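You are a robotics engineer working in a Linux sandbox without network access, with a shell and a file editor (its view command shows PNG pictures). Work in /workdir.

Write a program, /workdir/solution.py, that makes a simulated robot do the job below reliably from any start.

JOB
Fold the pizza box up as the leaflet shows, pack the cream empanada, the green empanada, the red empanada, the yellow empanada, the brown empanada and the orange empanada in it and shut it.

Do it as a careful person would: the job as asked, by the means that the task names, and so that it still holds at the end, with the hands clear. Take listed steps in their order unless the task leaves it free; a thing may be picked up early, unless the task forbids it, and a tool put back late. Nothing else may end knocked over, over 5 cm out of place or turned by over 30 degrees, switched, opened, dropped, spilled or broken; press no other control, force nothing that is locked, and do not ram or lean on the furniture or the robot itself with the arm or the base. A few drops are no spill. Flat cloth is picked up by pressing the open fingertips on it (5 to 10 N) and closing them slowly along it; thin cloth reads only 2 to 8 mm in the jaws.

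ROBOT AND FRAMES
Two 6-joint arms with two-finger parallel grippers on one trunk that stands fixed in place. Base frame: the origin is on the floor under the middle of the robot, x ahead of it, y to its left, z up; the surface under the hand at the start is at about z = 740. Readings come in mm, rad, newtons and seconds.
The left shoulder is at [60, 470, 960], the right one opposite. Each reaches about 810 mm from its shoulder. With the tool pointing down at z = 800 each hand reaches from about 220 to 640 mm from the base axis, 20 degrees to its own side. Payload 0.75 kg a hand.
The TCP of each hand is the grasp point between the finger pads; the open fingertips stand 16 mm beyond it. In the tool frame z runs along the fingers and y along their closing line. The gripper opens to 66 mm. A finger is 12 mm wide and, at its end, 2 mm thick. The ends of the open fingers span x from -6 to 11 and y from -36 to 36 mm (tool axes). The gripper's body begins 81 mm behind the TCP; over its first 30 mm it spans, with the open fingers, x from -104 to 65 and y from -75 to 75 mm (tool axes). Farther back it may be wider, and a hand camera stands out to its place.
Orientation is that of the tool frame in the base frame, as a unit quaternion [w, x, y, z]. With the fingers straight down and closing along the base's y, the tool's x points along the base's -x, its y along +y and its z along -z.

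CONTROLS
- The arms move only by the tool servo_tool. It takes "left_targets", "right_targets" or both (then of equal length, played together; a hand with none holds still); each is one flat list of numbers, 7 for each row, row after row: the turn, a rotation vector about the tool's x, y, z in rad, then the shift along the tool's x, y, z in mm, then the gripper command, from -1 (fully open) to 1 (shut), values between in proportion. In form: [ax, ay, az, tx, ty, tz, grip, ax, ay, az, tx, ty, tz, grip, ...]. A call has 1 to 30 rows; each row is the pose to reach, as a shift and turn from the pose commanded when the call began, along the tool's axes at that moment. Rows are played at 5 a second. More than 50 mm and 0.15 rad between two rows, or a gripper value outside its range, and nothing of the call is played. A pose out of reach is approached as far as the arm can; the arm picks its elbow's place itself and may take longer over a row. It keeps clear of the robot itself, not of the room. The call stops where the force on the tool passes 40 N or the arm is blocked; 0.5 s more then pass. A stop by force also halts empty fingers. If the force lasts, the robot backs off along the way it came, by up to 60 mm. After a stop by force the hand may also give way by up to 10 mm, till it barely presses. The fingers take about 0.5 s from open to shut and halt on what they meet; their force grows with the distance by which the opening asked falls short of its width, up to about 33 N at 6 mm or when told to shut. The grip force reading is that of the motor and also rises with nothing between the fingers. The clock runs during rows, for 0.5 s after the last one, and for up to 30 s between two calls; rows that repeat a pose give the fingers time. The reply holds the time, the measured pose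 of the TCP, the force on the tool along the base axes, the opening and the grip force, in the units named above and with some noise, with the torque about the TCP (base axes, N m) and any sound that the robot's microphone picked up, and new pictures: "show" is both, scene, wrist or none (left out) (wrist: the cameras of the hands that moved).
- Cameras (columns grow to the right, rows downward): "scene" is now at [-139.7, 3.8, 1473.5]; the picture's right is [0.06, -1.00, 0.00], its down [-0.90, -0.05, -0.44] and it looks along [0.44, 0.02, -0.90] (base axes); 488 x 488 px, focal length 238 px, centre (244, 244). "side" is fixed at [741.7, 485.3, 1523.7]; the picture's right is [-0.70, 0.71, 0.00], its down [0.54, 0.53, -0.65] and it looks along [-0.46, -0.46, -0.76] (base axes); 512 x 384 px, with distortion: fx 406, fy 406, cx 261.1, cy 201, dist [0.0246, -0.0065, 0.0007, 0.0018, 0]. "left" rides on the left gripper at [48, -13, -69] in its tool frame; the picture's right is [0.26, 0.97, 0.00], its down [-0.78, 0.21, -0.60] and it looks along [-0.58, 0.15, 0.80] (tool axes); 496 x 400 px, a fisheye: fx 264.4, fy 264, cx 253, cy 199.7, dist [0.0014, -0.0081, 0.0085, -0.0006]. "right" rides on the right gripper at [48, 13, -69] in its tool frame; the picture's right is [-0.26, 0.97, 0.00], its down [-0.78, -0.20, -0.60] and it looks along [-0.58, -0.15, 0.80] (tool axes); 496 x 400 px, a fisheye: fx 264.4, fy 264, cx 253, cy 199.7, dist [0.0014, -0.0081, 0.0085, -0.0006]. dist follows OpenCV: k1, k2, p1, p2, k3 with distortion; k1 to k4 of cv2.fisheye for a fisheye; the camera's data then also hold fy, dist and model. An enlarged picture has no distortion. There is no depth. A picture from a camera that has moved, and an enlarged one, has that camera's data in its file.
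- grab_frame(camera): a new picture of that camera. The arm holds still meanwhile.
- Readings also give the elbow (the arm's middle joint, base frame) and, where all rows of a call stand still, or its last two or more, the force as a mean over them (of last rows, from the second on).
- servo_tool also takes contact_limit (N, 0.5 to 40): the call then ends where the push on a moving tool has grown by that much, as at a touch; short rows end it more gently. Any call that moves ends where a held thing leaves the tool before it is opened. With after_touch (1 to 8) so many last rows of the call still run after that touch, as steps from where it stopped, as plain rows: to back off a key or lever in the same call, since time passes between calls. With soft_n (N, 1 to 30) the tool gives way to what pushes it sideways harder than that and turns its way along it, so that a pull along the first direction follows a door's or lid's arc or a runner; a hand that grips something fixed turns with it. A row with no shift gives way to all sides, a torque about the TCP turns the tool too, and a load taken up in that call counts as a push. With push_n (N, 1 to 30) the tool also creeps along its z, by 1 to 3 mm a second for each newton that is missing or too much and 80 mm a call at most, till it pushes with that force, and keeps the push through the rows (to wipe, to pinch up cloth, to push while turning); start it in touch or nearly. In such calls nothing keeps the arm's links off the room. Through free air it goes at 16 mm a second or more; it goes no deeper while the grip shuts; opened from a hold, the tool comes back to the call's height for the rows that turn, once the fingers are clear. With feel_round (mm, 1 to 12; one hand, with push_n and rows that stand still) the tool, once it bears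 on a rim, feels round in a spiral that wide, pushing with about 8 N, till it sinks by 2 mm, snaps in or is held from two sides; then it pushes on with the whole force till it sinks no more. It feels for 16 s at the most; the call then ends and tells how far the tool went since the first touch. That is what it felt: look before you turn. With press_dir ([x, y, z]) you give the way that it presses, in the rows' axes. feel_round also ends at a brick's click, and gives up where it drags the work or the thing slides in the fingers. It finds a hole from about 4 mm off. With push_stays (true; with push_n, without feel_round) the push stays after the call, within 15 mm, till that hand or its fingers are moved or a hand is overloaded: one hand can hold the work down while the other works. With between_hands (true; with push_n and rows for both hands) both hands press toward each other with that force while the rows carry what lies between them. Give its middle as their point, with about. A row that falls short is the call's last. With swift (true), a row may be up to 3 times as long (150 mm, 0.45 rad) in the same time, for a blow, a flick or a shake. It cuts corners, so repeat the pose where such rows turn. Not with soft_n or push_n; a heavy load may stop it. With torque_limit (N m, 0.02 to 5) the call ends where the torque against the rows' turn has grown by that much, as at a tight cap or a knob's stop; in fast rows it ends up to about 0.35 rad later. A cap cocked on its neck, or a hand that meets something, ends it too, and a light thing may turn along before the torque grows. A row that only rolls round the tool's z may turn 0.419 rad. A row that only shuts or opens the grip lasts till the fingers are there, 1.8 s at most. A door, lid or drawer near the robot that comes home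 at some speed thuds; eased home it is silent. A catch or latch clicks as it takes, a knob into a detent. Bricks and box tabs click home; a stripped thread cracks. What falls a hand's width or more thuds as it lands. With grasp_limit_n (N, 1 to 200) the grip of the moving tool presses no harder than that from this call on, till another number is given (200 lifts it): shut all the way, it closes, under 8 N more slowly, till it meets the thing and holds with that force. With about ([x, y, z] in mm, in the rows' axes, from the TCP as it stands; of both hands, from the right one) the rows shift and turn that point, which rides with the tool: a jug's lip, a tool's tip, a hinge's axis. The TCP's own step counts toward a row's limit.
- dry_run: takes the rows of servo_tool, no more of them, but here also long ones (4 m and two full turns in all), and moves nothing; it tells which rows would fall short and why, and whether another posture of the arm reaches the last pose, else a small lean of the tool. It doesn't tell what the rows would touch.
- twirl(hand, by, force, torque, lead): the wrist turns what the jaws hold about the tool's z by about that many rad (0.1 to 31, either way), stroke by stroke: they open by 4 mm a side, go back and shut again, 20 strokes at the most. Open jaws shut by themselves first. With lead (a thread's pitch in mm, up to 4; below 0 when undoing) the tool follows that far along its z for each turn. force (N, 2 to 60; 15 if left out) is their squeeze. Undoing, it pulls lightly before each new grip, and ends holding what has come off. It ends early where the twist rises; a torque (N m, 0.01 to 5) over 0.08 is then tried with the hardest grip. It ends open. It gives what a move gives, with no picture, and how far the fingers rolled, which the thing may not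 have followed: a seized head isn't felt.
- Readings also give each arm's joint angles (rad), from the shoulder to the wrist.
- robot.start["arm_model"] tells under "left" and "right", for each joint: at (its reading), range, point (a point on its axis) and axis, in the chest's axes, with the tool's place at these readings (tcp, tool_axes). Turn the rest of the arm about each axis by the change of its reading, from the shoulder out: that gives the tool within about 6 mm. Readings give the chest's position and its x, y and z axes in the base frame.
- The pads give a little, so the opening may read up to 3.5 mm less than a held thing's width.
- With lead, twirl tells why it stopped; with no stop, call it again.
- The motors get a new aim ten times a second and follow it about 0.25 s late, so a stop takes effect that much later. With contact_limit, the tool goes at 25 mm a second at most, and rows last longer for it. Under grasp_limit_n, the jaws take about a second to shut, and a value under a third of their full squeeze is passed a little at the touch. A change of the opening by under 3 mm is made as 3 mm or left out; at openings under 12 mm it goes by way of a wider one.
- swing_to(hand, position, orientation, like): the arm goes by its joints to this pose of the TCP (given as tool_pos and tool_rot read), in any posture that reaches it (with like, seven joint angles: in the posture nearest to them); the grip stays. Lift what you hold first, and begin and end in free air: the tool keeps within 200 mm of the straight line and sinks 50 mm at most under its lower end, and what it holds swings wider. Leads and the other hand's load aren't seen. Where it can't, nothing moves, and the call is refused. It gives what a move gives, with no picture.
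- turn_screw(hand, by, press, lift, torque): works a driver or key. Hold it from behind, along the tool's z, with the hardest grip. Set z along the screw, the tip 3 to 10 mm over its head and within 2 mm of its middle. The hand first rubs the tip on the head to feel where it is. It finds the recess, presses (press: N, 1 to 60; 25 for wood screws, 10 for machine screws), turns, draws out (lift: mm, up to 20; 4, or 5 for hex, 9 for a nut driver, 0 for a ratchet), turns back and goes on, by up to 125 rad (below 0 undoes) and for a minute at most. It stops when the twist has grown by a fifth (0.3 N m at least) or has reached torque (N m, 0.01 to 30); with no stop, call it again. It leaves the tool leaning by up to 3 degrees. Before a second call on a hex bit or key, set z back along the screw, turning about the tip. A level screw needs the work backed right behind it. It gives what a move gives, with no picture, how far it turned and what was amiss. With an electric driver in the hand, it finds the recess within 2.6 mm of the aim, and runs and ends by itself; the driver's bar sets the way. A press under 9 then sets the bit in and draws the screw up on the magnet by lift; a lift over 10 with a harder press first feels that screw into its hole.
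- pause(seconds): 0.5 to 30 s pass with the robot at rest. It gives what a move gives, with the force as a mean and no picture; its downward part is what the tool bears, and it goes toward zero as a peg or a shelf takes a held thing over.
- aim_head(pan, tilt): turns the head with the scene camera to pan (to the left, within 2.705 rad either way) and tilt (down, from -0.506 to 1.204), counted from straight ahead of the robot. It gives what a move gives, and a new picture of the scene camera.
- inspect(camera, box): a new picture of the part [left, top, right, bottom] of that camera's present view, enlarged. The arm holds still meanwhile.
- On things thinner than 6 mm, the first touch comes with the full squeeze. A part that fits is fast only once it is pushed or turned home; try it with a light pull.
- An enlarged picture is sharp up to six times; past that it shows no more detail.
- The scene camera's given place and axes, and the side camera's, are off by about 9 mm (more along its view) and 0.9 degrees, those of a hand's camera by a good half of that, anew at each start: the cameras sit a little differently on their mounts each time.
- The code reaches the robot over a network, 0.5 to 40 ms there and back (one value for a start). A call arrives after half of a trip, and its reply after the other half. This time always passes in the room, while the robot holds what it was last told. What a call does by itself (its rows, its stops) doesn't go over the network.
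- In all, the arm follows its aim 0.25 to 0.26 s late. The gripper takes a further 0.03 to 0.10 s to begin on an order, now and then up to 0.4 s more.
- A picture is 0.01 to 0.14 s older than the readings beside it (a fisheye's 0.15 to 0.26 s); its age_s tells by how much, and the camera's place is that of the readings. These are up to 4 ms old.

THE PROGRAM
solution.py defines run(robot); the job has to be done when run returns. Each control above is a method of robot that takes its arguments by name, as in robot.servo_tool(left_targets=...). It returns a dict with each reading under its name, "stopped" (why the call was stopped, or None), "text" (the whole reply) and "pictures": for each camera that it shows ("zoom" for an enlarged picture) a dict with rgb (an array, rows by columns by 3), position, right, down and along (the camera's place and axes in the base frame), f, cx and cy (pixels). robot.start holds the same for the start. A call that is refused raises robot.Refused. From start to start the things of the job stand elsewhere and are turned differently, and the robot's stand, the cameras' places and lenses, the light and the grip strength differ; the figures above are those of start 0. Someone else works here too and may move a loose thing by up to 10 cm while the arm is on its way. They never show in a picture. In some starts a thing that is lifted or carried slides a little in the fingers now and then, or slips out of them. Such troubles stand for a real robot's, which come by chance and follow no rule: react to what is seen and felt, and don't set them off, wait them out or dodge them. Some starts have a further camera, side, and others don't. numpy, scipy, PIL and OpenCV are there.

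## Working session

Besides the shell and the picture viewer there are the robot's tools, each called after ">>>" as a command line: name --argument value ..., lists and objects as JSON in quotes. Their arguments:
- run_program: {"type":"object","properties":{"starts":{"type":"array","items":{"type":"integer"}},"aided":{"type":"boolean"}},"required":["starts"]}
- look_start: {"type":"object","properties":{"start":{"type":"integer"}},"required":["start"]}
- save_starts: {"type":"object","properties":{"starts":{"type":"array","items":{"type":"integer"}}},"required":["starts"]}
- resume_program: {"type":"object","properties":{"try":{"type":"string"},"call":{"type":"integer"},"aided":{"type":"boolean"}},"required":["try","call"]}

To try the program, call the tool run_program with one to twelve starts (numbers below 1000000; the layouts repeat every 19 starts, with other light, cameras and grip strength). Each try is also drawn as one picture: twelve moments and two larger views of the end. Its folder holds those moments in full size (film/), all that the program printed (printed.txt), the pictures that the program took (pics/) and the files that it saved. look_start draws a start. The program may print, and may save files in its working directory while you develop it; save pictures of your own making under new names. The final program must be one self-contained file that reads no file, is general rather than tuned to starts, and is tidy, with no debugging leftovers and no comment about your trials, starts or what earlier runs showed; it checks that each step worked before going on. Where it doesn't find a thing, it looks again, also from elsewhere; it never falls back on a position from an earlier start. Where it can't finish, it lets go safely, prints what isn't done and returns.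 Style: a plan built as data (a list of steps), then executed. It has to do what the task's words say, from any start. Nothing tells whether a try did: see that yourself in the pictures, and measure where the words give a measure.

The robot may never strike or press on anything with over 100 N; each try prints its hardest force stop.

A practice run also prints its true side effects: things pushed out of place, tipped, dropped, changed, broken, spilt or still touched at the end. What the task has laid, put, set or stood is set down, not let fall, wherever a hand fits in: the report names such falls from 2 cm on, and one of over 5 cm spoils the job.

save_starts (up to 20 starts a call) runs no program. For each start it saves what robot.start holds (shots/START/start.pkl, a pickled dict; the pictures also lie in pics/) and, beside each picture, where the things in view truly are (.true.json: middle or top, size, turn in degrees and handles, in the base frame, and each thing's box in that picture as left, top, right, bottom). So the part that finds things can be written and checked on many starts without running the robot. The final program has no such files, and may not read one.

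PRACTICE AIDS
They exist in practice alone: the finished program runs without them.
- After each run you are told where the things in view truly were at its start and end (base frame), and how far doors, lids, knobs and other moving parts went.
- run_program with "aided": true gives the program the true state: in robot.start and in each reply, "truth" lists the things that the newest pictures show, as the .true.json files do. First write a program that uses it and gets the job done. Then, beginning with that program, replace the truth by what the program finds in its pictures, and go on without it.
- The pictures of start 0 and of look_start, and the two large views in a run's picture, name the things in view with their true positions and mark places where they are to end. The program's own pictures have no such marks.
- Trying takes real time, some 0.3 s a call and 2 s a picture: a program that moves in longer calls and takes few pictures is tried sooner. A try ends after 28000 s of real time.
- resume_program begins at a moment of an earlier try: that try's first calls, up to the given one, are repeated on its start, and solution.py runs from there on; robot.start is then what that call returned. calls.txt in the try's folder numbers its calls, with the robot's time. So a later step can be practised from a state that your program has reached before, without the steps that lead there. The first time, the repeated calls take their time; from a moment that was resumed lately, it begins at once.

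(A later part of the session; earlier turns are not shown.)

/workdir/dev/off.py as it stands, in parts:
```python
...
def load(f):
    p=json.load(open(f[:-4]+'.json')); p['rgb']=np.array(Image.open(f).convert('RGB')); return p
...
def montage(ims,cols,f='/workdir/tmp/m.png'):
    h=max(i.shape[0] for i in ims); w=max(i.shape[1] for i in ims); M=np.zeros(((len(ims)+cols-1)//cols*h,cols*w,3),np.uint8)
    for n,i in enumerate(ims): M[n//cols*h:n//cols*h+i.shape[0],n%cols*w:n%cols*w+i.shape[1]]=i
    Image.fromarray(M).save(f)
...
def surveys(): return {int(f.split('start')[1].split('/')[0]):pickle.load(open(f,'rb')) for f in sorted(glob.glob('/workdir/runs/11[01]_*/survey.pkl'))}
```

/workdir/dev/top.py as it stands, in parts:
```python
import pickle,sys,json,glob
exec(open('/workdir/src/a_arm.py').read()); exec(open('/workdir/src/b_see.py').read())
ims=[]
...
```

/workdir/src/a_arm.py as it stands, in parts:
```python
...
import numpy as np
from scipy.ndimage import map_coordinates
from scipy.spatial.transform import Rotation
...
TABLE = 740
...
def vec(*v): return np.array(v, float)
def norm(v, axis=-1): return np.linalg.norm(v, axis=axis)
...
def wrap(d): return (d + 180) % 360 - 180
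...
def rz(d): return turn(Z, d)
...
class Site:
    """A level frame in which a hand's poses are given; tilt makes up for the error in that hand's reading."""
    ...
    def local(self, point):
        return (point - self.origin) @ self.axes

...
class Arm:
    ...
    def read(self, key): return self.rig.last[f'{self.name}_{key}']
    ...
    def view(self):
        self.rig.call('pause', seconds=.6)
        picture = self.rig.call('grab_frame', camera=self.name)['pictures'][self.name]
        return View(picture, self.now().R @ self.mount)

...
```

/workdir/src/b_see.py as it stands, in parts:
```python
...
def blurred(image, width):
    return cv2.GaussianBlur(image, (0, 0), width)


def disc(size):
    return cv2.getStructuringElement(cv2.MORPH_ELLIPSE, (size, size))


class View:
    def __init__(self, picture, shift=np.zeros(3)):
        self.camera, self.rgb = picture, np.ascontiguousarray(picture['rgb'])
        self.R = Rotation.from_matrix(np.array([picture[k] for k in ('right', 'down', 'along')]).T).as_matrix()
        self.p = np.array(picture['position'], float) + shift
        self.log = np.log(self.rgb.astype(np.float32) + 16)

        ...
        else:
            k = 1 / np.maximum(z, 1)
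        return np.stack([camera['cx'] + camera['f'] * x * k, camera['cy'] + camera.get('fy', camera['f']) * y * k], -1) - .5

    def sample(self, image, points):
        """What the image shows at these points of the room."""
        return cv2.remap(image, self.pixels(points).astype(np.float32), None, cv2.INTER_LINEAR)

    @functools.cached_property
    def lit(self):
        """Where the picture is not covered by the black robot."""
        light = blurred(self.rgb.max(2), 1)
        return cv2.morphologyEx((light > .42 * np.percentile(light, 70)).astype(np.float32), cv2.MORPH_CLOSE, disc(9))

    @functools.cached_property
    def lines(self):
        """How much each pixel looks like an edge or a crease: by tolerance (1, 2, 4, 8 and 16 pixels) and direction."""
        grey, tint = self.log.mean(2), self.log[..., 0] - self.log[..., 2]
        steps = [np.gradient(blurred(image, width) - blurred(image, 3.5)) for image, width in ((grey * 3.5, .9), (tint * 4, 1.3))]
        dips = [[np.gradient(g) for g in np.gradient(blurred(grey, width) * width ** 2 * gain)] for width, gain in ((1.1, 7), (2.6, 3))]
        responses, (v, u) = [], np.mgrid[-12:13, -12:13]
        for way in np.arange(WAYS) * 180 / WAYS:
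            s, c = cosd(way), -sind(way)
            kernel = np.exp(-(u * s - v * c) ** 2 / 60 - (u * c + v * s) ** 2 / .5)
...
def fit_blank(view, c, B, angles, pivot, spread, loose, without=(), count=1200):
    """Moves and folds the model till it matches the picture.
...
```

View /workdir/tmp/m.png

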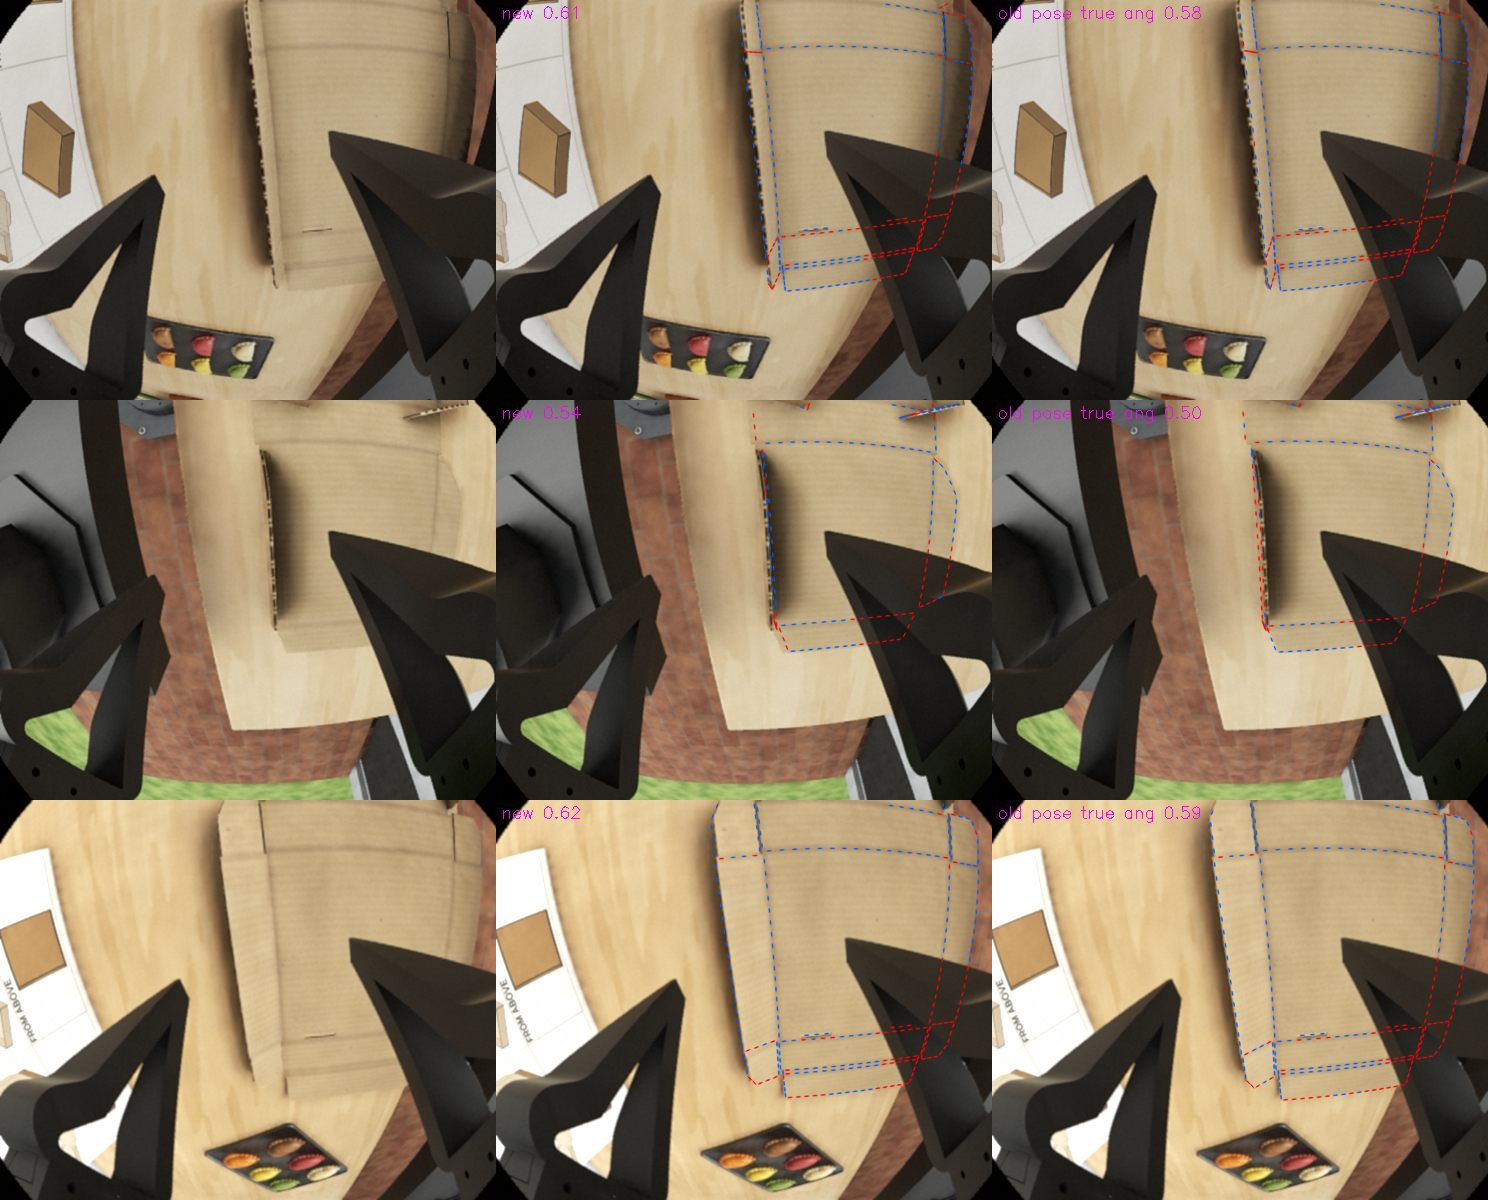

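```bash
cd /workdir; cat > tmp/a.py <<'E'
exec(open('/workdir/dev/off.py').read())
np.set_printoptions(precision=2)
S=surveys(); ims=[]; C={k:[] for k in range(6)}; W=[]; crops=[]
for n,s in S.items():
    b=s['truth']['pizza box']; tc,ty=vec(*b['centre'][:2],743),wrap(b['yaw']-180)
    c,B,_=fit_blank(View(s['blank']),tc,rz(ty),{},tc,(15,15,15,1,1,1),{},count=4000); Q=rz(ty)@B.T; s['fix']=(Q,tc-Q@c)
    v=View(s['sheet']); v.R,v.p=Q@v.R,Q@(v.p-c)+tc
    sh=s['truth']['baking sheet']; ss=Site(vec(*sh['centre']),rz(sh['yaw']))
    es=[t for t in s['truth'].values() if t['name']=='empanada']; es.sort(key=lambda t:(round(ss.local(vec(*t['centre']))[1]/77),-ss.local(vec(*t['centre']))[0]))
    L=v.log.reshape(-1,3); wood=np.median(L[(L[:,0]-L[:,2]>.2)&(v.lit.ravel()>0)],0); W.append(wood); row=[]
    for k,t in enumerate(es):
        g=np.stack(np.meshgrid(np.arange(-50,50.),np.arange(-35,35.),[0]),-1)[:,:,0]; P=vec(*t['centre'])+g@rz(t['yaw']).T
        C[k].append(np.median(v.sample(v.log,P)[27:43,35:65].reshape(-1,3),0)-wood); row.append(v.sample(v.rgb,P))
    crops.append(row)
pickle.dump({n:s['fix'] for n,s in S.items()},open('/workdir/tmp/fix.pkl','wb'))
M=np.array([[1,1,1],[3,-3,0],[1.5,1.5,-3]])/3
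for k in C: a=np.array(C[k])@M.T; print(k,a.mean(0),a.std(0))
a=np.array(W)@M.T; print(a.mean(0),a.std(0))
crops=np.array(crops); montage([cv2.resize(x,None,fx=2,fy=2) for x in [*crops.mean(0).astype(np.uint8),*crops[0],*crops[1],*crops[4]]],6)
E
python3 tmp/a.py
```

```text
0 [ 0.21 -0.09 -0.09] [0.02 0.01 0.02]
1 [-0.2  -0.25  0.21] [0.04 0.02 0.02]
2 [-0.33  0.57  0.05] [0.04 0.02 0.01]
3 [ 0.02 -0.06  0.43] [0.03 0.01 0.02]
4 [-0.36  0.19  0.19] [0.04 0.01 0.02]
5 [-0.2   0.25  0.56] [0.03 0.03 0.03]
[5.14 0.16 0.36] [0.06 0.03 0.05]
```

View /workdir/tmp/m.png

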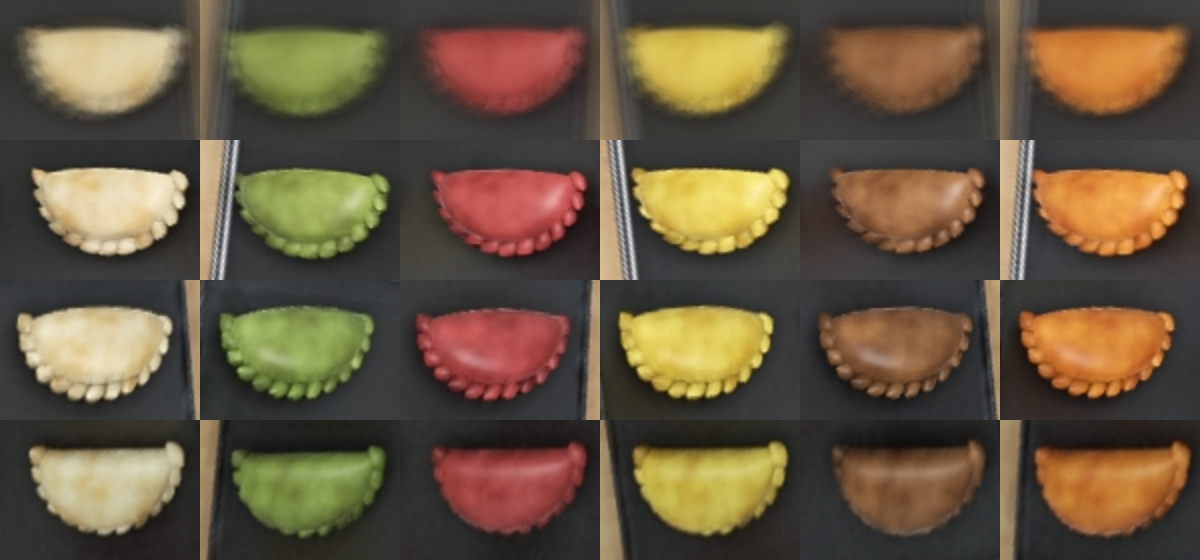

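```bash
cd /workdir; python3 - <<'E'
s=open('src/b_see.py').read()
s=s.replace('''    def __init__(self, picture, shift=np.zeros(3)):
        self.camera, self.rgb = picture, np.ascontiguousarray(picture['rgb'])
        self.R = Rotation.from_matrix(np.array([picture[k] for k in ('right', 'down', 'along')]).T).as_matrix()
        self.p = np.array(picture['position'], float) + shift
''','''    """A picture whose camera's given place is put right by a turn and a shift."""

    def __init__(self, picture, shift=np.zeros(3), Q=np.eye(3)):
        self.camera, self.rgb = picture, np.ascontiguousarray(picture['rgb'])
        self.R = Q @ Rotation.from_matrix(np.array([picture[k] for k in ('right', 'down', 'along')]).T).as_matrix()
        self.p = Q @ picture['position'] + shift
''')
s=s.replace('''    @functools.cached_property
    def lines(self):''','''    @functools.cached_property
    def tones(self):
        """How much lighter, redder and yellower than the table each pixel is."""
        tones = self.log @ np.array([(1 / 3, 1 / 3, 1 / 3), (1, -1, 0), (.5, .5, -1)], np.float32).T
        return tones - np.median(tones[(tones[..., 2] > np.percentile(tones[..., 2], 90) / 2) & (self.lit > 0)], 0)

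    @functools.cached_property
    def lines(self):''')
s+='''

def grid(xs, ys, z):
    return np.stack(np.meshgrid(xs, ys, [z], indexing='ij'), -1)[:, :, 0].astype(float)


COLOURS = {'cream': (.21, -.09, -.09), 'green': (-.2, -.25, .21), 'red': (-.33, .57, .05),
           'yellow': (.02, -.06, .43), 'brown': (-.36, .19, .19), 'orange': (-.2, .25, .56)}


def spot(view, colour, near, within):
    """The best half moon of this colour about a place: how well it fits, its middle and the way of its straight edge."""
    span = np.arange(-within - 48, within + 49, 2)
    places = grid(near[0] + span, near[1] + span, TABLE + 10)
    alike = np.exp(-(((view.sample(view.tones, places) - COLOURS[colour]) * (.35, 1, 1)) ** 2).sum(2) / .035).astype(np.float32)
    best = (-1, near, 0)
    for way in range(0, 360, 5):
        u, v, _ = np.moveaxis(grid(*[np.arange(-48, 49, 2)] * 2, 0) @ rz(way), -1, 0)
        depth = np.minimum(v + 20.5, 38.5 - np.hypot(u, v + 17))
        inside, ring = np.clip(depth, 0, 2), np.clip(4 - np.abs(depth + 4), 0, 2)
        scores = cv2.matchTemplate(alike, (inside / inside.sum() - ring / ring.sum()).astype(np.float32), cv2.TM_CCORR)
        if scores.max() > best[0]:
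            best = (scores.max(), places[24:, 24:][np.unravel_index(scores.argmax(), scores.shape)], way)
    return best


class Table:
    """A map of the bare table top."""

    CORNER, CELL, NEAR_STRIP = vec(0, -1200), 5, 290

    def __init__(self, view, known):
        places = grid(np.arange(0, 1000, self.CELL), np.arange(-1200, 700, self.CELL), TABLE)
        light, red, yellow = np.moveaxis(view.sample(blurred(view.tones, .7) + 9, places) - 9, -1, 0)
        wood = (light > -.5) & (np.abs(red + .03) < .14) & (np.abs(yellow - .02) < .21)
        parts = cv2.connectedComponents(cv2.morphologyEx(cv2.medianBlur(wood.astype(np.uint8), 5), cv2.MORPH_OPEN, disc(9)))[1]
        bare = parts == np.bincount(parts[norm(places - known) < 90]).argmax()
        self.maps = [self.CELL * (distance_transform_edt(part) - distance_transform_edt(~part))
                     for part in (bare, bare | (places[..., 0] < self.NEAR_STRIP))]

    def room(self, points, overhang=False):
        """How far these points are from other things and from the table's edges, but for the near one if they may overhang."""
        return map_coordinates(self.maps[overhang], np.moveaxis((points[..., :2] - self.CORNER) / self.CELL, -1, 0), order=1, mode='nearest')
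'''
open('src/b_see.py','w').write(s)
s=open('src/a_arm.py').read()
s=s.replace('from scipy.ndimage import map_coordinates','from scipy.ndimage import distance_transform_edt, map_coordinates')
open('src/a_arm.py','w').write(s)
E
cat > tmp/a.py <<'E'
exec(open('/workdir/dev/off.py').read())
S=surveys(); ims=[]; F=pickle.load(open('/workdir/tmp/fix.pkl','rb'))
for n,s in S.items():
    Q,t=F[n]; sh=s['truth']['baking sheet']; ss=Site(vec(*sh['centre']),rz(sh['yaw']))
    es=[e for e in s['truth'].values() if e['name']=='empanada']; es.sort(key=lambda t:(round(ss.local(vec(*t['centre']))[1]/77),-ss.local(vec(*t['centre']))[0]))
    v=View(s['sheet'],t,Q); w=View(s['scene'],t,Q); l=View(s['left']); o='%d'%n; t0=time.time()
    for c,e in zip(COLOURS,es):
        q,p,y=spot(v,c,ss.origin,160); q2,p2,y2=spot(l,c,p,40); q3,p3,y3=spot(w,c,vec(480,100,0),260)
        o+=' |%.2f %.0f %.0f L%.2f %.0f S%.1f %.0f'%(q,norm((p-e['centre'])[:2]),wrap(y-e['yaw']),q2,wrap(y2-e['yaw']),q3,norm((p3-e['centre'])[:2]))
    print(o,'%.1f'%(time.time()-t0))
    T=Table(w,vec(*s['truth']['pizza box']['centre'])); g=grid(np.arange(900,100,-3.5),np.arange(600,-1100,-3.5),741); im=w.sample(w.rgb,g).copy()
    im[np.abs(T.room(g))<4.9]=(255,0,0); im[np.abs(T.room(g,True)-20)<2]=(0,0,255); ims.append(im)
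montage(ims,3)
E
python3 tmp/a.py
```

```text
19 |0.78 3 0 L0.33 5 S0.6 4 |0.77 3 0 L0.68 0 S0.5 4 |0.72 1 2 L0.58 2 S0.4 3 |0.71 1 2 L0.63 2 S0.4 3 |0.73 1 -1 L0.65 4 S0.5 4 |0.67 1 3 L0.58 3 S0.4 6 0.8
20 |0.75 2 -1 L0.70 -1 S0.7 2 |0.79 1 -1 L0.70 -1 S0.7 2 |0.73 2 1 L0.63 1 S0.7 3 |0.68 2 1 L0.61 -4 S0.6 3 |0.71 2 -2 L0.28 -2 S0.7 2 |0.58 2 2 L0.33 -3 S0.6 1 0.8
21 |0.80 3 -1 L0.58 -1 S0.7 3 |0.76 4 -1 L0.39 154 S0.7 4 |0.72 3 1 L0.60 1 S0.6 3 |0.71 3 1 L0.52 1 S0.5 5 |0.76 3 -2 L0.73 -2 S0.6 4 |0.61 3 -3 L0.57 2 S0.4 1 0.9
22 |0.78 4 -2 L0.71 3 S0.6 3 |0.76 4 -2 L0.07 8 S0.5 6 |0.74 5 0 L0.68 5 S0.4 6 |0.70 3 0 L0.66 0 S0.4 8 |0.76 4 -3 L0.70 2 S0.5 364 |0.64 4 1 L0.61 1 S0.3 8 0.8
23 |0.81 4 -4 L0.70 1 S0.5 9 |0.77 4 -4 L0.64 1 S0.5 3 |0.74 3 -2 L0.69 3 S0.5 1 |0.72 5 -2 L0.68 3 S0.4 8 |0.72 6 -5 L0.73 5 S0.5 4 |0.62 6 -6 L0.54 4 S0.4 3 0.9
24 |0.81 1 -2 L0.53 3 S0.7 1 |0.80 1 -2 L0.74 3 S0.6 1 |0.79 1 0 L0.71 0 S0.6 1 |0.73 2 0 L0.69 0 S0.5 5 |0.78 0 -3 L0.57 2 S0.6 0 |0.67 2 -4 L0.61 -4 S0.5 0 0.9
25 |0.79 4 -1 L0.74 -6 S0.8 4 |0.82 3 -1 L0.17 -26 S0.7 3 |0.74 4 1 L0.69 -4 S0.7 4 |0.73 3 1 L0.59 -4 S0.7 3 |0.77 3 -2 L0.69 -2 S0.7 4 |0.64 3 2 L0.40 -3 S0.7 3 0.8
26 |0.79 1 -4 L0.23 -139 S0.8 1 |0.77 1 1 L0.60 1 S0.7 1 |0.74 1 -2 L0.59 3 S0.7 1 |0.73 1 -2 L0.56 3 S0.6 1 |0.76 1 0 L0.36 0 S0.7 1 |0.70 1 -1 L0.57 -1 S0.5 1 0.8
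27 |0.81 4 0 L0.75 -10 S0.8 2 |0.78 2 0 L0.70 -10 S0.7 1 |0.74 1 -3 L0.07 -8 S0.7 3 |0.74 2 -3 L0.58 -3 S0.6 1 |0.75 3 -1 L0.05 -61 S0.7 2 |0.70 3 -2 L0.36 -2 S0.5 2 0.8
28 |0.69 8 0 L0.67 -5 S0.7 8 |0.74 8 0 L0.67 0 S0.6 6 |0.65 8 2 L0.61 -3 S0.7 8 |0.61 7 2 L0.62 -3 S0.6 7 |0.68 6 -1 L0.06 -16 S0.7 7 |0.54 6 -2 L0.46 -2 S0.6 6 0.8
29 |0.78 4 -1 L0.55 -1 S0.7 6 |0.79 6 -1 L0.76 -1 S0.6 8 |0.75 4 1 L0.60 -4 S0.6 6 |0.72 5 1 L0.66 -4 S0.6 7 |0.78 4 -2 L0.52 -2 S0.6 6 |0.67 6 -3 L0.53 -3 S0.5 6 0.8
30 |0.76 3 -1 L0.66 4 S0.8 3 |0.80 4 -1 L0.54 139 S0.7 5 |0.73 4 1 L0.71 6 S0.7 6 |0.74 3 1 L0.68 6 S0.7 4 |0.75 4 -2 L0.69 3 S0.7 6 |0.65 6 2 L0.57 2 S0.6 7 0.8
32 |0.81 3 -1 L0.74 -1 S0.5 9 |0.80 3 -1 L0.73 -1 S0.5 1 |0.75 1 1 L0.56 -4 S0.5 2 |0.74 1 1 L0.67 -4 S0.3 9 |0.78 2 -2 L0.05 168 S0.4 1 |0.71 2 2 L0.52 -8 S0.3 1 0.8
33 |0.79 3 -1 L0.74 -1 S0.5 3 |0.77 3 -1 L0.75 -1 S0.4 2 |0.72 1 1 L0.49 1 S0.4 3 |0.70 2 1 L0.69 1 S0.3 8 |0.75 1 -2 L0.06 158 S0.5 3 |0.65 3 -3 L0.55 -3 S0.3 2 0.9
37 |0.77 2 0 L0.79 0 S0.7 2 |0.79 2 0 L0.81 0 S0.6 2 |0.75 3 2 L0.67 2 S0.7 1 |0.75 1 -3 L0.74 2 S0.7 2 |0.77 3 -1 L0.57 -1 S0.7 1 |0.65 1 -2 L0.01 -37 S0.6 1 0.8
```

View /workdir/tmp/m.png

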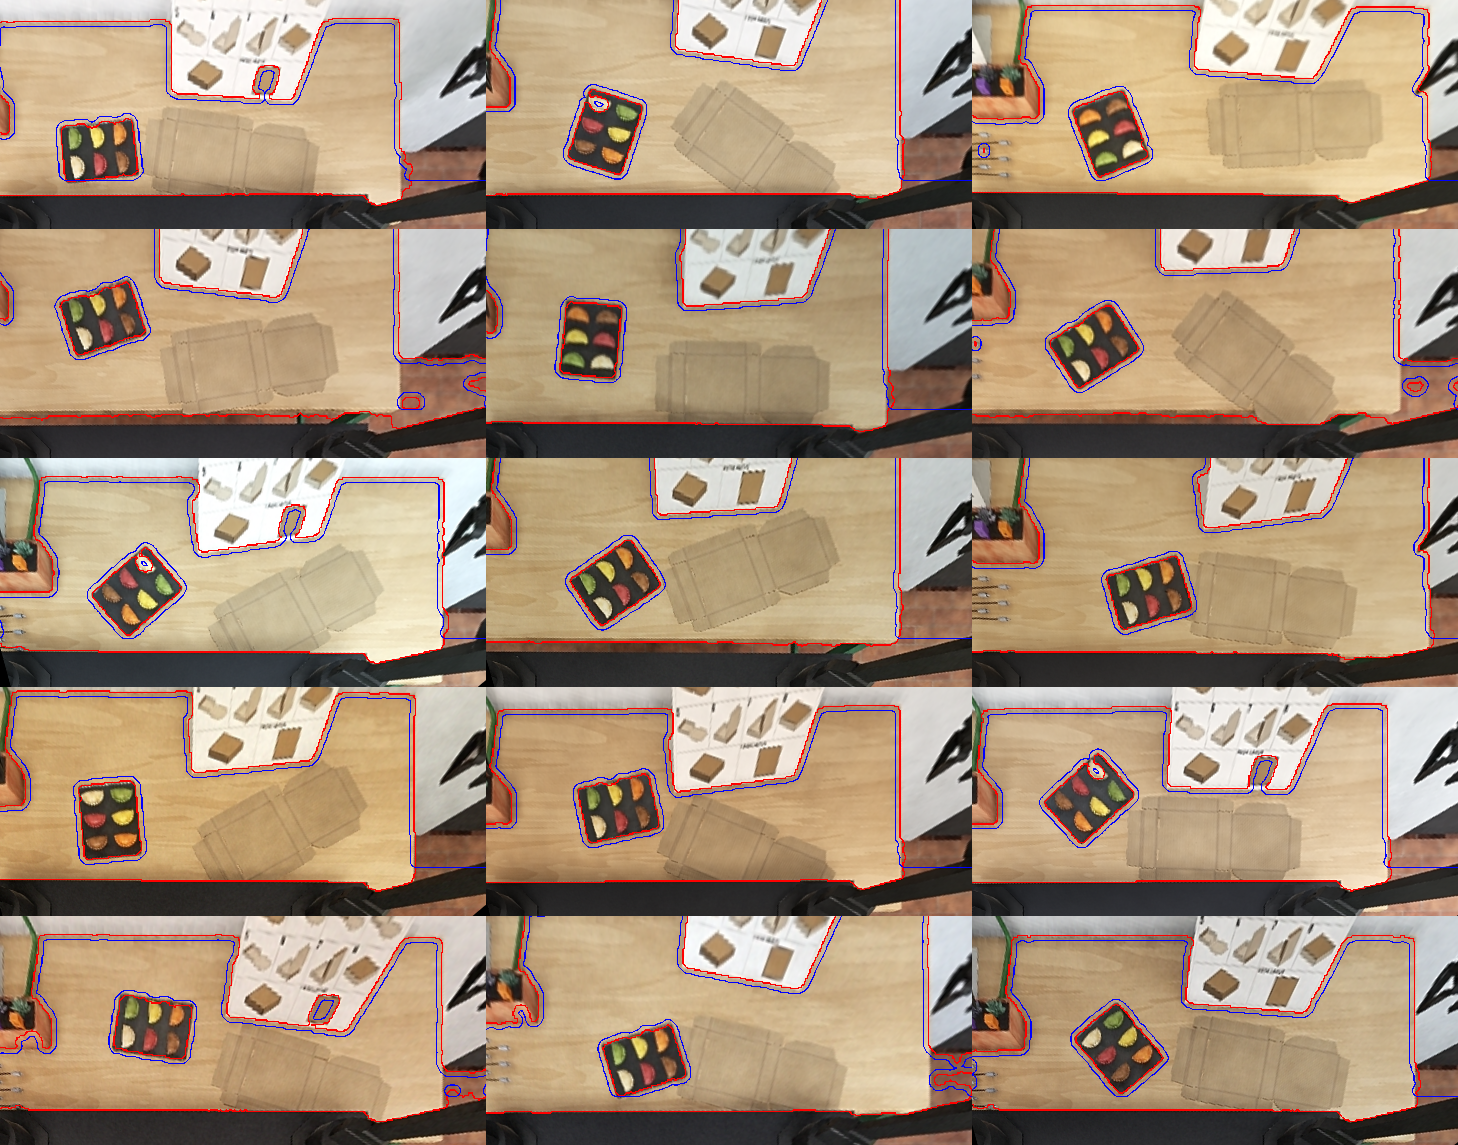

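```bash
cd /workdir; for f in t7 t8 t9 t10 t11 t12 t14; do echo "## $f"; cat dev/$f.py; done; grep -l click runs/0[7-9]*/printed.txt
```

```text
## t7
def begin(robot):
    rig=Rig(robot); box=Box(rig,truesite(rig)); a=rig.right
    for arm in (rig.left,a): arm.mount,q=mount_error(View(robot.start['pictures'][arm.name]),arm.now())
    rig.left.swing(ROOM.pose((330,400,1030),DOWN,66))
    box.sight(a,(0,0),DOWN,swing=a.ease([box.site.pose((0,0,150),DOWN,66)])[1]); print('twist',box.twists,box.site.origin,brief(rig))
    return rig,box
def run(robot):
    rig,box=begin(robot)
    for name,want,end in (('far side',72,143),('near side',72,143),('near front ear',60,148),('far front ear',60,148),('near back ear',55,140),('far back ear',55,140),('top',76,175)):
        t=time.time()
        try:
            box.slide_to(405,-250,near=18); k=(Ear if 'ear' in name.split() else Flap)(box,name); k.fold(want,end)
        except Stuck as e: print('STUCK',e)
        save(rig,box,name+' %.0fs'%(time.time()-t))
## t8
def begin(robot):
    rig=Rig(robot); box=Box(rig,truesite(rig)); a=rig.right
    for arm in (rig.left,a): arm.mount,q=mount_error(View(robot.start['pictures'][arm.name]),arm.now())
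    rig.left.swing(ROOM.pose((330,400,1030),DOWN,66))
    box.sight(a,(0,0),DOWN,swing=a.ease([box.site.pose((0,0,150),DOWN,66)])[1]); print('twist',box.twists,box.site.origin,brief(rig))
    return rig,box
def run(robot):
    aided(); rig,box=begin(robot)
    for name,want,end in (('far side',72,143),('near side',72,143)):
        t=time.time()
        try:
            box.slide_to(405,-250,near=18); Flap(box,name).fold(want,end)
        except Stuck as e: print('STUCK',e)
        save(rig,box,name+' %.0fs'%(time.time()-t))
    box.slide_to(405,-240,near=18); save(rig,box,'slid')
    for names,at in ((('far front ear','far back ear'),(-45,185)),(('near back ear','near front ear'),(45,185))):
        box.hold(at); print('left',rig.left.now().tip(),rig.left.force())
        for name in names:
            try:
                e=Ear(box,name); print('ease',e.ease,e.roll); e.fold(75)
            except Stuck as e: print('STUCK',e)
            save(rig,box,name); print('left',rig.left.now().tip(),rig.left.force())
        box.release()
    print(scene(rig)); save(rig,box,'end')
## t9
def tr(rig): return ' '.join(str(rig.true(k)) for k in ('front','top','inner','far front ear','near front ear','far side','near side'))+' '+brief(rig)[:19]
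def run(robot):
    aided(); rig,box=restore(robot,'076_start4',626); a,l=rig.right,rig.left; ls=box.site
    rs=Site(ls.origin-vec(.5,3.4,7.5),ls.axes,box.tilts['right'])
    def PR(x,s,z,w,F=0,lean=0,jaw=None,finger=-1): return rs.pose((x,106.6+s,z),rx(lean)@DOWN,w,finger,(0,0,-F),jaw=jaw)
    def PL(s,z,lam,w,sig=0,F=(0,0,0)): return ls.pose((-58,106.6+s,z),ry(-sig)@rx(-lam)@DOWN,w,1,F)
    ks=55*cosd(box.angles['front'])
    l.go(PL(ks+30,90,50,66),PL(ks+30,26,50,66),free=True,grasp_limit_n=200)
    for p in ((13,30,50,66,0,(0,-6,0)),(13,26,42,52,8,(0,-6,-3)),(11,18,32,42,20,(0,-2,-12))):
        st=l.go(PL(*p),step=4,jaw_step=4,turn_step=3,show='scene'); print(p[:4],'|',tr(rig),'| tip',ls.local(l.now().tip(1)),'w%.0f g%.0f'%(l.now().w,l.grip()),l.force())
    a.go(PR(-25,-110,4,10,lean=20),PR(55,-90,80,66,lean=10),PR(55,-30,70,66),free=True); print(scene(rig)); save(rig,box,'held')
    zoom(rig,box.site.world((0,100,20)),50)
    for p in ((-30,40,60,8),(-30,32,42,12)):
        st=a.go(PR(55,*p),step=4,jaw_step=4,show='scene'); print(p,'|',tr(rig),'| tip',rs.local(a.now().tip(-1)),'w%.0f g%.0f'%(a.now().w,a.grip()),a.force())
    l.go(PL(14,28,38,60,15),PL(50,70,45,66,10),PL(120,150,45,66),free=True)
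    for p in ((-30,26,34,12),(-26,18,27,10),(-19,13,18,6),(-12,9,10,4,0,0)):
        st=a.go(PR(55,*p),step=3,jaw_step=4,show='scene'); print(p,'|',tr(rig),'| tip',rs.local(a.now().tip(-1)),'w%.0f g%.0f'%(a.now().w,a.grip()),a.force())
    zoom(rig,box.site.world((0,100,20)),50); save(rig,box,'squeezed')
    a.go(PR(55,-27,9,40),PR(55,-27,90,40),jaw_step=5,free=True)
    print(scene(rig)); zoom(rig,box.site.world((0,100,20)),50); save(rig,box,'end')
## t10
def run(robot):
    aided(); rig,box=restore(robot,'086_start4',1024); a,l=rig.right,rig.left
    Flap(box,'flap').fold(88,180,8); box.slide_to(390,-200,near=15)
    print(scene(rig)); save(rig,box,'end')
## t11
def run(robot):
    aided(); rig,box=restore(robot,'090_start4',1213); a,l=rig.right,rig.left
    a.goal.jaw=l.goal.jaw=66; resync(rig,box,1304); save(rig,box,'slid')
    an=Anchor(box,(-35,0)); h=Helper(box); h.hold(); an.lift(); box.rs,box.ls=an.site,h.site; box.hl=h.lean; save(rig,box,'held')
    Lid(box,an.site).stand(box.angles['back']); save(rig,box,'stood')
    box.sight(a,(60,-20),DOWN); r=Roll(box,box.site); print(r.turn_down()); h.press_ridge(-11); print(r.seat()); r.press_home(); h.leave()
    print(scene(rig)); zoom(rig,box.site.world((0,-50,60)),70); save(rig,box,'locked')
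## t12
def run(robot):
    aided(); rig,box=restore(robot,'101_start4',1714); a,l=rig.right,rig.left
    box.sight(a,(0,-150),DOWN); box.rs=rs=box.site; h=Helper(box); box.ls=ls=h.site
    B=lambda s,z,f=0: ls.pose((-10,s,z),rx(-50)@DOWN,0,force=(0,0,-f))
    l.go(B(40,90),B(30,30),B(8,30),free=True)
    lid=Lid(box,box.rs); b=box.angles['back']; lid.get_under(b)
    a.go(*[lid.pose(*p) for p in ((b,),(15,),(25,),(40,5),(50,8),(60,12),(70,17),(80,22),(90,30),(90,45))],step=15)
    A=lambda gap,d,lean,w=0,f=0: rs.pose(BACK+Z*48.4+rx(gap)@vec(0,d,1.5),rx(lean)@DOWN,w,-1,(0,0,-f))
    def T(tag): tr(tag,(a,rs.local(a.now().tip(-1))),(l,ls.local(l.now().tip())),keys=('back','lid','flap','near wing'))
    a.go(A(42,170,56,66),A(35,120,52,20),A(25,95,40),step=10); T('slid')
    l.go(B(50,30),B(50,75),free=True); a.go(A(17,95,35),step=5); T('held'); save(rig,box,'held')
    for s,z in ((20,82),(5,78),(-10,75),(-22,74)): l.go(B(s,z),step=5,show='wrist'); T('push')
    for gap,s,z in ((13,-21,62),(9,-19,50)): l.go(B(s,z),step=5); a.go(A(gap,95,35)); T('down')
    a.go(A(5,95,35,f=8),rows=2); T('press'); l.go(B(-10,52),B(30,60),step=5); T('out')
    a.go(A(0,95,35,f=18),rows=3); T('home'); a.go(A(0,95,35),A(0,95,35).moved(Z*20),step=3); T('off')
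    a.go(A(0,95,35).moved(vec(0,-150,250)),free=True); print(scene(rig)); zoom(rig,box.site.world((0,0,60)),60)
    for i in range(2): rig.call('pause',seconds=30); print(scene(rig))
## t14
def run(robot):
    aided(); rig,box=restore(robot,'105_start4',1777); a,l=rig.right,rig.left; rs=box.rs
    def T(tag): tr(tag,(a,rs.local(a.now().tip(1))),(l,ls.local(l.now().tip())),keys=('lid','flap','near wing')); print('        b %.0f'%trueback(rig)[0])
    def A(back,lid,d,lean,w,off=0,f=0):
        R,t=panel_frames({'back':back,'lid':lid})['lid']; p=R@vec(0,-155-d,-CARD-off)+t
        return rs.pose((0,p[1],max(p[2],6)),rx(lean)@DOWN,w,1,(0,0,-f))
    ls=box.ls
    B=lambda s,z,f=0,w=0: ls.pose((-10,s,z),rx(-45)@DOWN,w,force=(0,0,-f))
    rs.origin=rs.origin-Z*13; a.go(A(90,45,48,28,66),A(90,60,44,30,66),A(90,65,48,34,58),step=4); T('again')
    l.go(B(60,35),B(70,130,w=66),free=True); T('left away')
    box.site=ls.sub(-FRONT); box.angles['back']=trueback(rig)[0]; box.angles['lid']=rig.truth['pizza box lid']['now']
    print(_look(box,l,(10,10,5,2,2,2),{'lid':6,'back':4,'flap':3}),box.angles['lid'],box.angles['back'],box.angles['flap'], ls.local(box.site.world(FRONT))); ls=ls.sub((0,1.7,0))
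    hold=a.goal
    for i in range(3):
        gap=180-trueback(rig)[0]-rig.truth['pizza box lid']['now']
        if gap<22: break
        hold=hold.moved(-Z*(gap-16)*.75); a.go(hold,rows=3); T('lower')
    gap=180-trueback(rig)[0]-rig.truth['pizza box lid']['now']
    def P(gap,f,r=27):
        R,t=panel_frames({'back':90,'lid':90-gap,'flap':f})['flap']; p=R@vec(0,-358-r,-CARD)+t; return B(p[1]-106.6,p[2])
    l.go(P(gap,54).moved(ls.axes@vec(0,25,5)),free=True); box.ls=ls; save(rig,box,'ready')
    for g,f in ((gap,54),(gap,75),(16,95),(15,115),(11,115),(7,110)):
        l.go(P(g,f),step=4,show='wrist'); T('push %.0f %.0f'%(g,f))
    zoom(rig,box.site.world((0,0,60)),60)
    p=ls.local(l.now().tip()); l.go(B(p[1]+25,p[2]+6),step=3); T('off')
    a.go(hold.moved(vec(0,-8,4)),hold.moved(vec(0,-20,60)),step=3); T('right off'); zoom(rig,box.site.world((0,0,60)),60)
    a.go(hold.moved(vec(0,-8,4)),hold,step=8); l.go(B(20,110),B(-30,100),free=True); l.go(B(-30,51),B(-30,51,10),step=5); T('home')
    l.go(B(-30,60),step=3); a.go(hold.moved(vec(0,-8,4)),hold.moved(vec(0,-20,60)),step=3); l.go(B(60,150)); T('clear')
    zoom(rig,box.site.world((0,0,60)),60)
    for i in range(2): rig.call('pause',seconds=15); T('wait')
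runs/082_start4/printed.txt
runs/097_start4/printed.txt
```

```bash
cd /workdir; grep -v '^$' runs/097_start4/printed.txt | cut -c1-150 | tail -32; echo ----; grep -v '^$' runs/082_start4/printed.txt | cut -c1-150 | tail -22; ls runs/097_start4
```

```text
SAVED 1618 locked [355, -212, 741] -8 fs=89 ns=89 fw=96' nw=94' flap=96' front=89 top=90 inner=90 back=14' lid=-3' ffe=90 nfe=90 fbe=102 nbe=94'
  [1625] weak fit (111, np.float64(0.37))
    1631 floor | 89 90 90 90 90 89 89 10' -3' [350, -207, 748] -9 3 | [-48. -82.  15.] w0 g19 F[ 1. -2. 23.]
    1633 under | 89 90 90 90' 90 89' 89 10' -2 [350, -206, 746] -9 2 | [ -24. -333.   31.] w66 g0 F[ 2. -1. -3.]
    1635 sweep (np.float64(14.0),) | 90 10' -2 96 96 94' 89 [350, -206, 745] -9 2 | [ -21. -328.   38.] w66 g0 F[ 2. -2. -2.]
    1637 sweep (np.float64(29.2),) | 90 10' -0 96 96 94' 89 [350, -206, 745] -9 2 | [ -17. -300.  106.] w66 g0 F[-1.  0. -1.]
    1639 sweep (np.float64(44.4),) | 90 10' 2 96 96' 94' 89 [350, -206, 745] -9 2 | [ -21. -265.  152.] w66 g0 F[ 1. -3. -2.]
    1641 sweep (np.float64(59.599999999999994),) | 90 10' 5 96 96' 94' 89 [350, -206, 745] -9 2 | [ -21. -220.  186.] w66 g0 F[ 2. -2. -2.]
    1643 sweep (np.float64(74.8),) | 90 10' 8 96 96' 94' 89 [350, -206, 746] -9 2 | [ -22. -167.  210.] w66 g0 F[ 0. -1. -2.]
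    1645 sweep (np.float64(90.0),) | 90 10' 10 96 96' 94' 89 [350, -206, 745] -9 2 | [ -19. -109.  221.] w66 g0 F[ 0. -1. -1.]
    1647 sweep (90, 18) | 90 10' 11 96 96' 94' 89 [350, -206, 745] -9 2 | [-20. -55. 209.] w66 g0 F[-3. -2. -0.]
    1649 sweep (90, 36) | 90 10' 30 96 96' 94 89 [350, -206, 745] -9 2 | [-18.  -6. 184.] w66 g0 F[-4. -3. -0.]
    1651 sweep (80, 28) | 90 10' 20 96 96' 94' 89 [350, -206, 745] -9 2 | [-22. -62. 211.] w66 g0 F[ 3.  1. -0.]
    1653 sweep (60, 20) | 90 10' 15 96 96' 94' 89 [350, -206, 745] -9 2 | [ -23. -161.  207.] w66 g0 F[-0.  2. -0.]
    1655 sweep (40, 12) | 90 10' 10 96 96' 94' 89 [350, -206, 745] -9 2 | [ -20. -251.  164.] w66 g0 F[-1.  2.  0.]
    1657 sweep (30, 0) | 90 10' 7 96 96' 94' 89 [349, -205, 744] -9 1 | [ -19. -298.  107.] w66 g0 F[-2.  2.  1.]
[349, -207, 741] -9 fs=89' ns=89 fw=96' nw=94' flap=96' front=89 top=89 inner=90 back=26 lid=7' ffe=90' nfe=90 fbe=102 nbe=94
SAVED 1666 stood [349, -207, 741] -9 fs=89' ns=89 fw=96' nw=94' flap=96' front=89 top=89 inner=90 back=26 lid=7' ffe=90' nfe=90 fbe=102 nbe=94
    1670 under | 89 89 90 90' 90 89' 89 26' 7 [349, -207, 741] -9 0 | [ -18. -301.   99.] w66 g0 F[ 2. -2. -2.]
    1672 sweep (40, 12) | 89 26' 9 95 96' 94' 89 [349, -208, 742] -9 0 | [ -22. -252.  165.] w66 g0 F[ 2. -2. -1.]
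    1674 sweep (60, 20) | 89 26' 14 95 96' 94' 89 [349, -207, 742] -9 0 | [ -22. -165.  209.] w66 g0 F[-0. -2. -2.]
    1676 sweep (80, 28) | 89 26' 19 95 96' 94' 89 [349, -207, 741] -9 0 | [-22. -66. 208.] w66 g0 F[-4. -1. -1.]
    1678 sweep (90, 40) | 89 26' 37 95 96' 94' 89 [349, -207, 742] -9 0 | [-19.  -1. 175.] w66 g0 F[-2. -4. -0.]
    1680 sweep (90, 55) | 89 26' 51 95 96' 94' 89 [349, -207, 741] -9 0 | [-18.  30. 143.] w66 g0 F[-2. -3.  0.]
    1682 sweep (90, 65) | 89 26' 61 95 96' 94' 89 [349, -207, 741] -9 0 | [-18.  45. 118.] w66 g0 F[-3. -3.  1.]
    1684 sweep (90, 75) | 89 26' 71 95 96' 94 89 [349, -207, 741] -9 0 | [-18.  56.  90.] w66 g1 F[-3. -4.  0.]
    1686 sweep (90, 80) | 89 26' 77 95 96' 94 89' [349, -207, 741] -9 0 | [-17.  60.  75.] w66 g0 F[-2. -3.  1.]
    1688 sweep (90, 85) | 89 26' 82 95 96' 94 89' [349, -207, 741] -9 0 | [-18.  61.  59.] w66 g0 F[-2. -4.  2.]
SAVED 1688 swept [349, -207, 741] -9 fs=89' ns=89' fw=96' nw=94 flap=95 front=89 top=89 inner=90 back=26' lid=82 ffe=90 nfe=90 fbe=102' nbe=94'
    1692 sweep (90, 90, 0, 0, 8) | 89 26' 90 95 96' 94 89' [348, -208, 741] -9 0 | [-20.  56.  37.] w66 g0 F[-2. -3.  2.]
    1694 sweep (90, 90, 0, 0, 20) | 89 26' 91 95 96' 94 89' [347, -210, 741] -9 0 | [-21.  54.  33.] w65 g0 F[-0. -0.  4.]
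[343, -213, 741] -8 fs=89' ns=90 fw=96' nw=94' flap=95 front=89 top=89 inner=90 back=26' lid=49 ffe=90 nfe=90 fbe=102' nbe=94'
----
(-7, 60) | 91 58 121 90' 90 88 88 [403, -234, 742] 1  | tip [-51.9  -7.9  57.6] w3 g0 [-1.2  0.4  0.9] R w8.1
(-7, np.float64(50.56585225570825), 5) | 91 58 121 90' 90 88 88 [403, -234, 742] 1  | tip [-53.1  -7.9  46.4] w3 g0 [ 0.9 -1.1  6.1] R w8.1
(-7, np.float64(46.35600118439754), 15) | 91 59 121 90' 90 88 88 [403, -234, 742] 1  | tip [-53.2  -8.2  45.3] w2 g0 [-0.3  4.6 17.9] R w8.1
(-7, np.float64(45.329728375379204), 25) | 90 59 120 90' 90 88 88 [403, -234, 742] 1  | tip [-53.3  -8.5  44.8] w2 g0 [-0.2  5.7 24.1] R w8.1
(-7, np.float64(44.829678709557584), 33) | 90 60 120 90' 90 88 88 [403, -234, 742] 1  | tip [-53.6  -8.8  44.6] w2 g0 [-1.6 11.  32.6] R w8.1
SAVED 695 pressed [403, -234, 742] 1 fs=88 ns=88 front=90 top=60 inner=120 ffe=90' nfe=90 fbe=69 nbe=72
(5, 18, 10, 12, 6) | 90 66 114 90' 90 88 88 [401, -236, 742] -1 | tips [57.2 -6.6 16. ] [56.8  2.1 16.3] w8.8 g24 [10.7  9.   0.1]
(5, 18, 10, 20, 12) | 90 72 108 90' 90 88 88 [400, -237, 741] -1 | tips [55.1 -7.4 13.6] [54.6  3.4 15. ] w10.9 g24 [10.5  9.5  1.6]
(5, 18, 10, 20, 18) | 90 76 104 90' 90 89 89 [399, -237, 741] -1 | tips [52.4 -7.5 11. ] [51.6  6.  14.3] w14.0 g24 [10.1  8.9  1.6]
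(5, 18, 10, 15, 6) | 90 76 104 90' 90 89 89 [397, -238, 742] -2 | tips [ 55.7 -10.2  14.5] [55.3 -1.  14.8] w9.2 g24 [-2.  -1.8  3.8]
  [700] heard: click, click
(12, 18, 24, 0, 0) | 90 82 98 90' 90 89 89 [397, -238, 742] -2 | tips [ 60.8 -11.4  31. ] [59.8 12.7 29.6] w24.1 g0 [-4.1 -4.4  0.6]
(20, 70, 50) | 90 81 98 90' 90 89 89 [391, -231, 742] -3 | tips [ 60.2 -24.9  82.4] [57.4 25.  79.8] w50.1 g0 [ 1.5  2.2 -2.5]
SAVED 704 free [391, -231, 742] -3 fs=89 ns=89 front=90 top=81 inner=98 ffe=90' nfe=90 fbe=69 nbe=72'
calls.txt
film
film.png
fit_1621.pkl
fit_1625.pkl
fit_1663.pkl
pics
printed.txt
solution.py
state_1618.pkl
state_1666.pkl
state_1688.pkl
```

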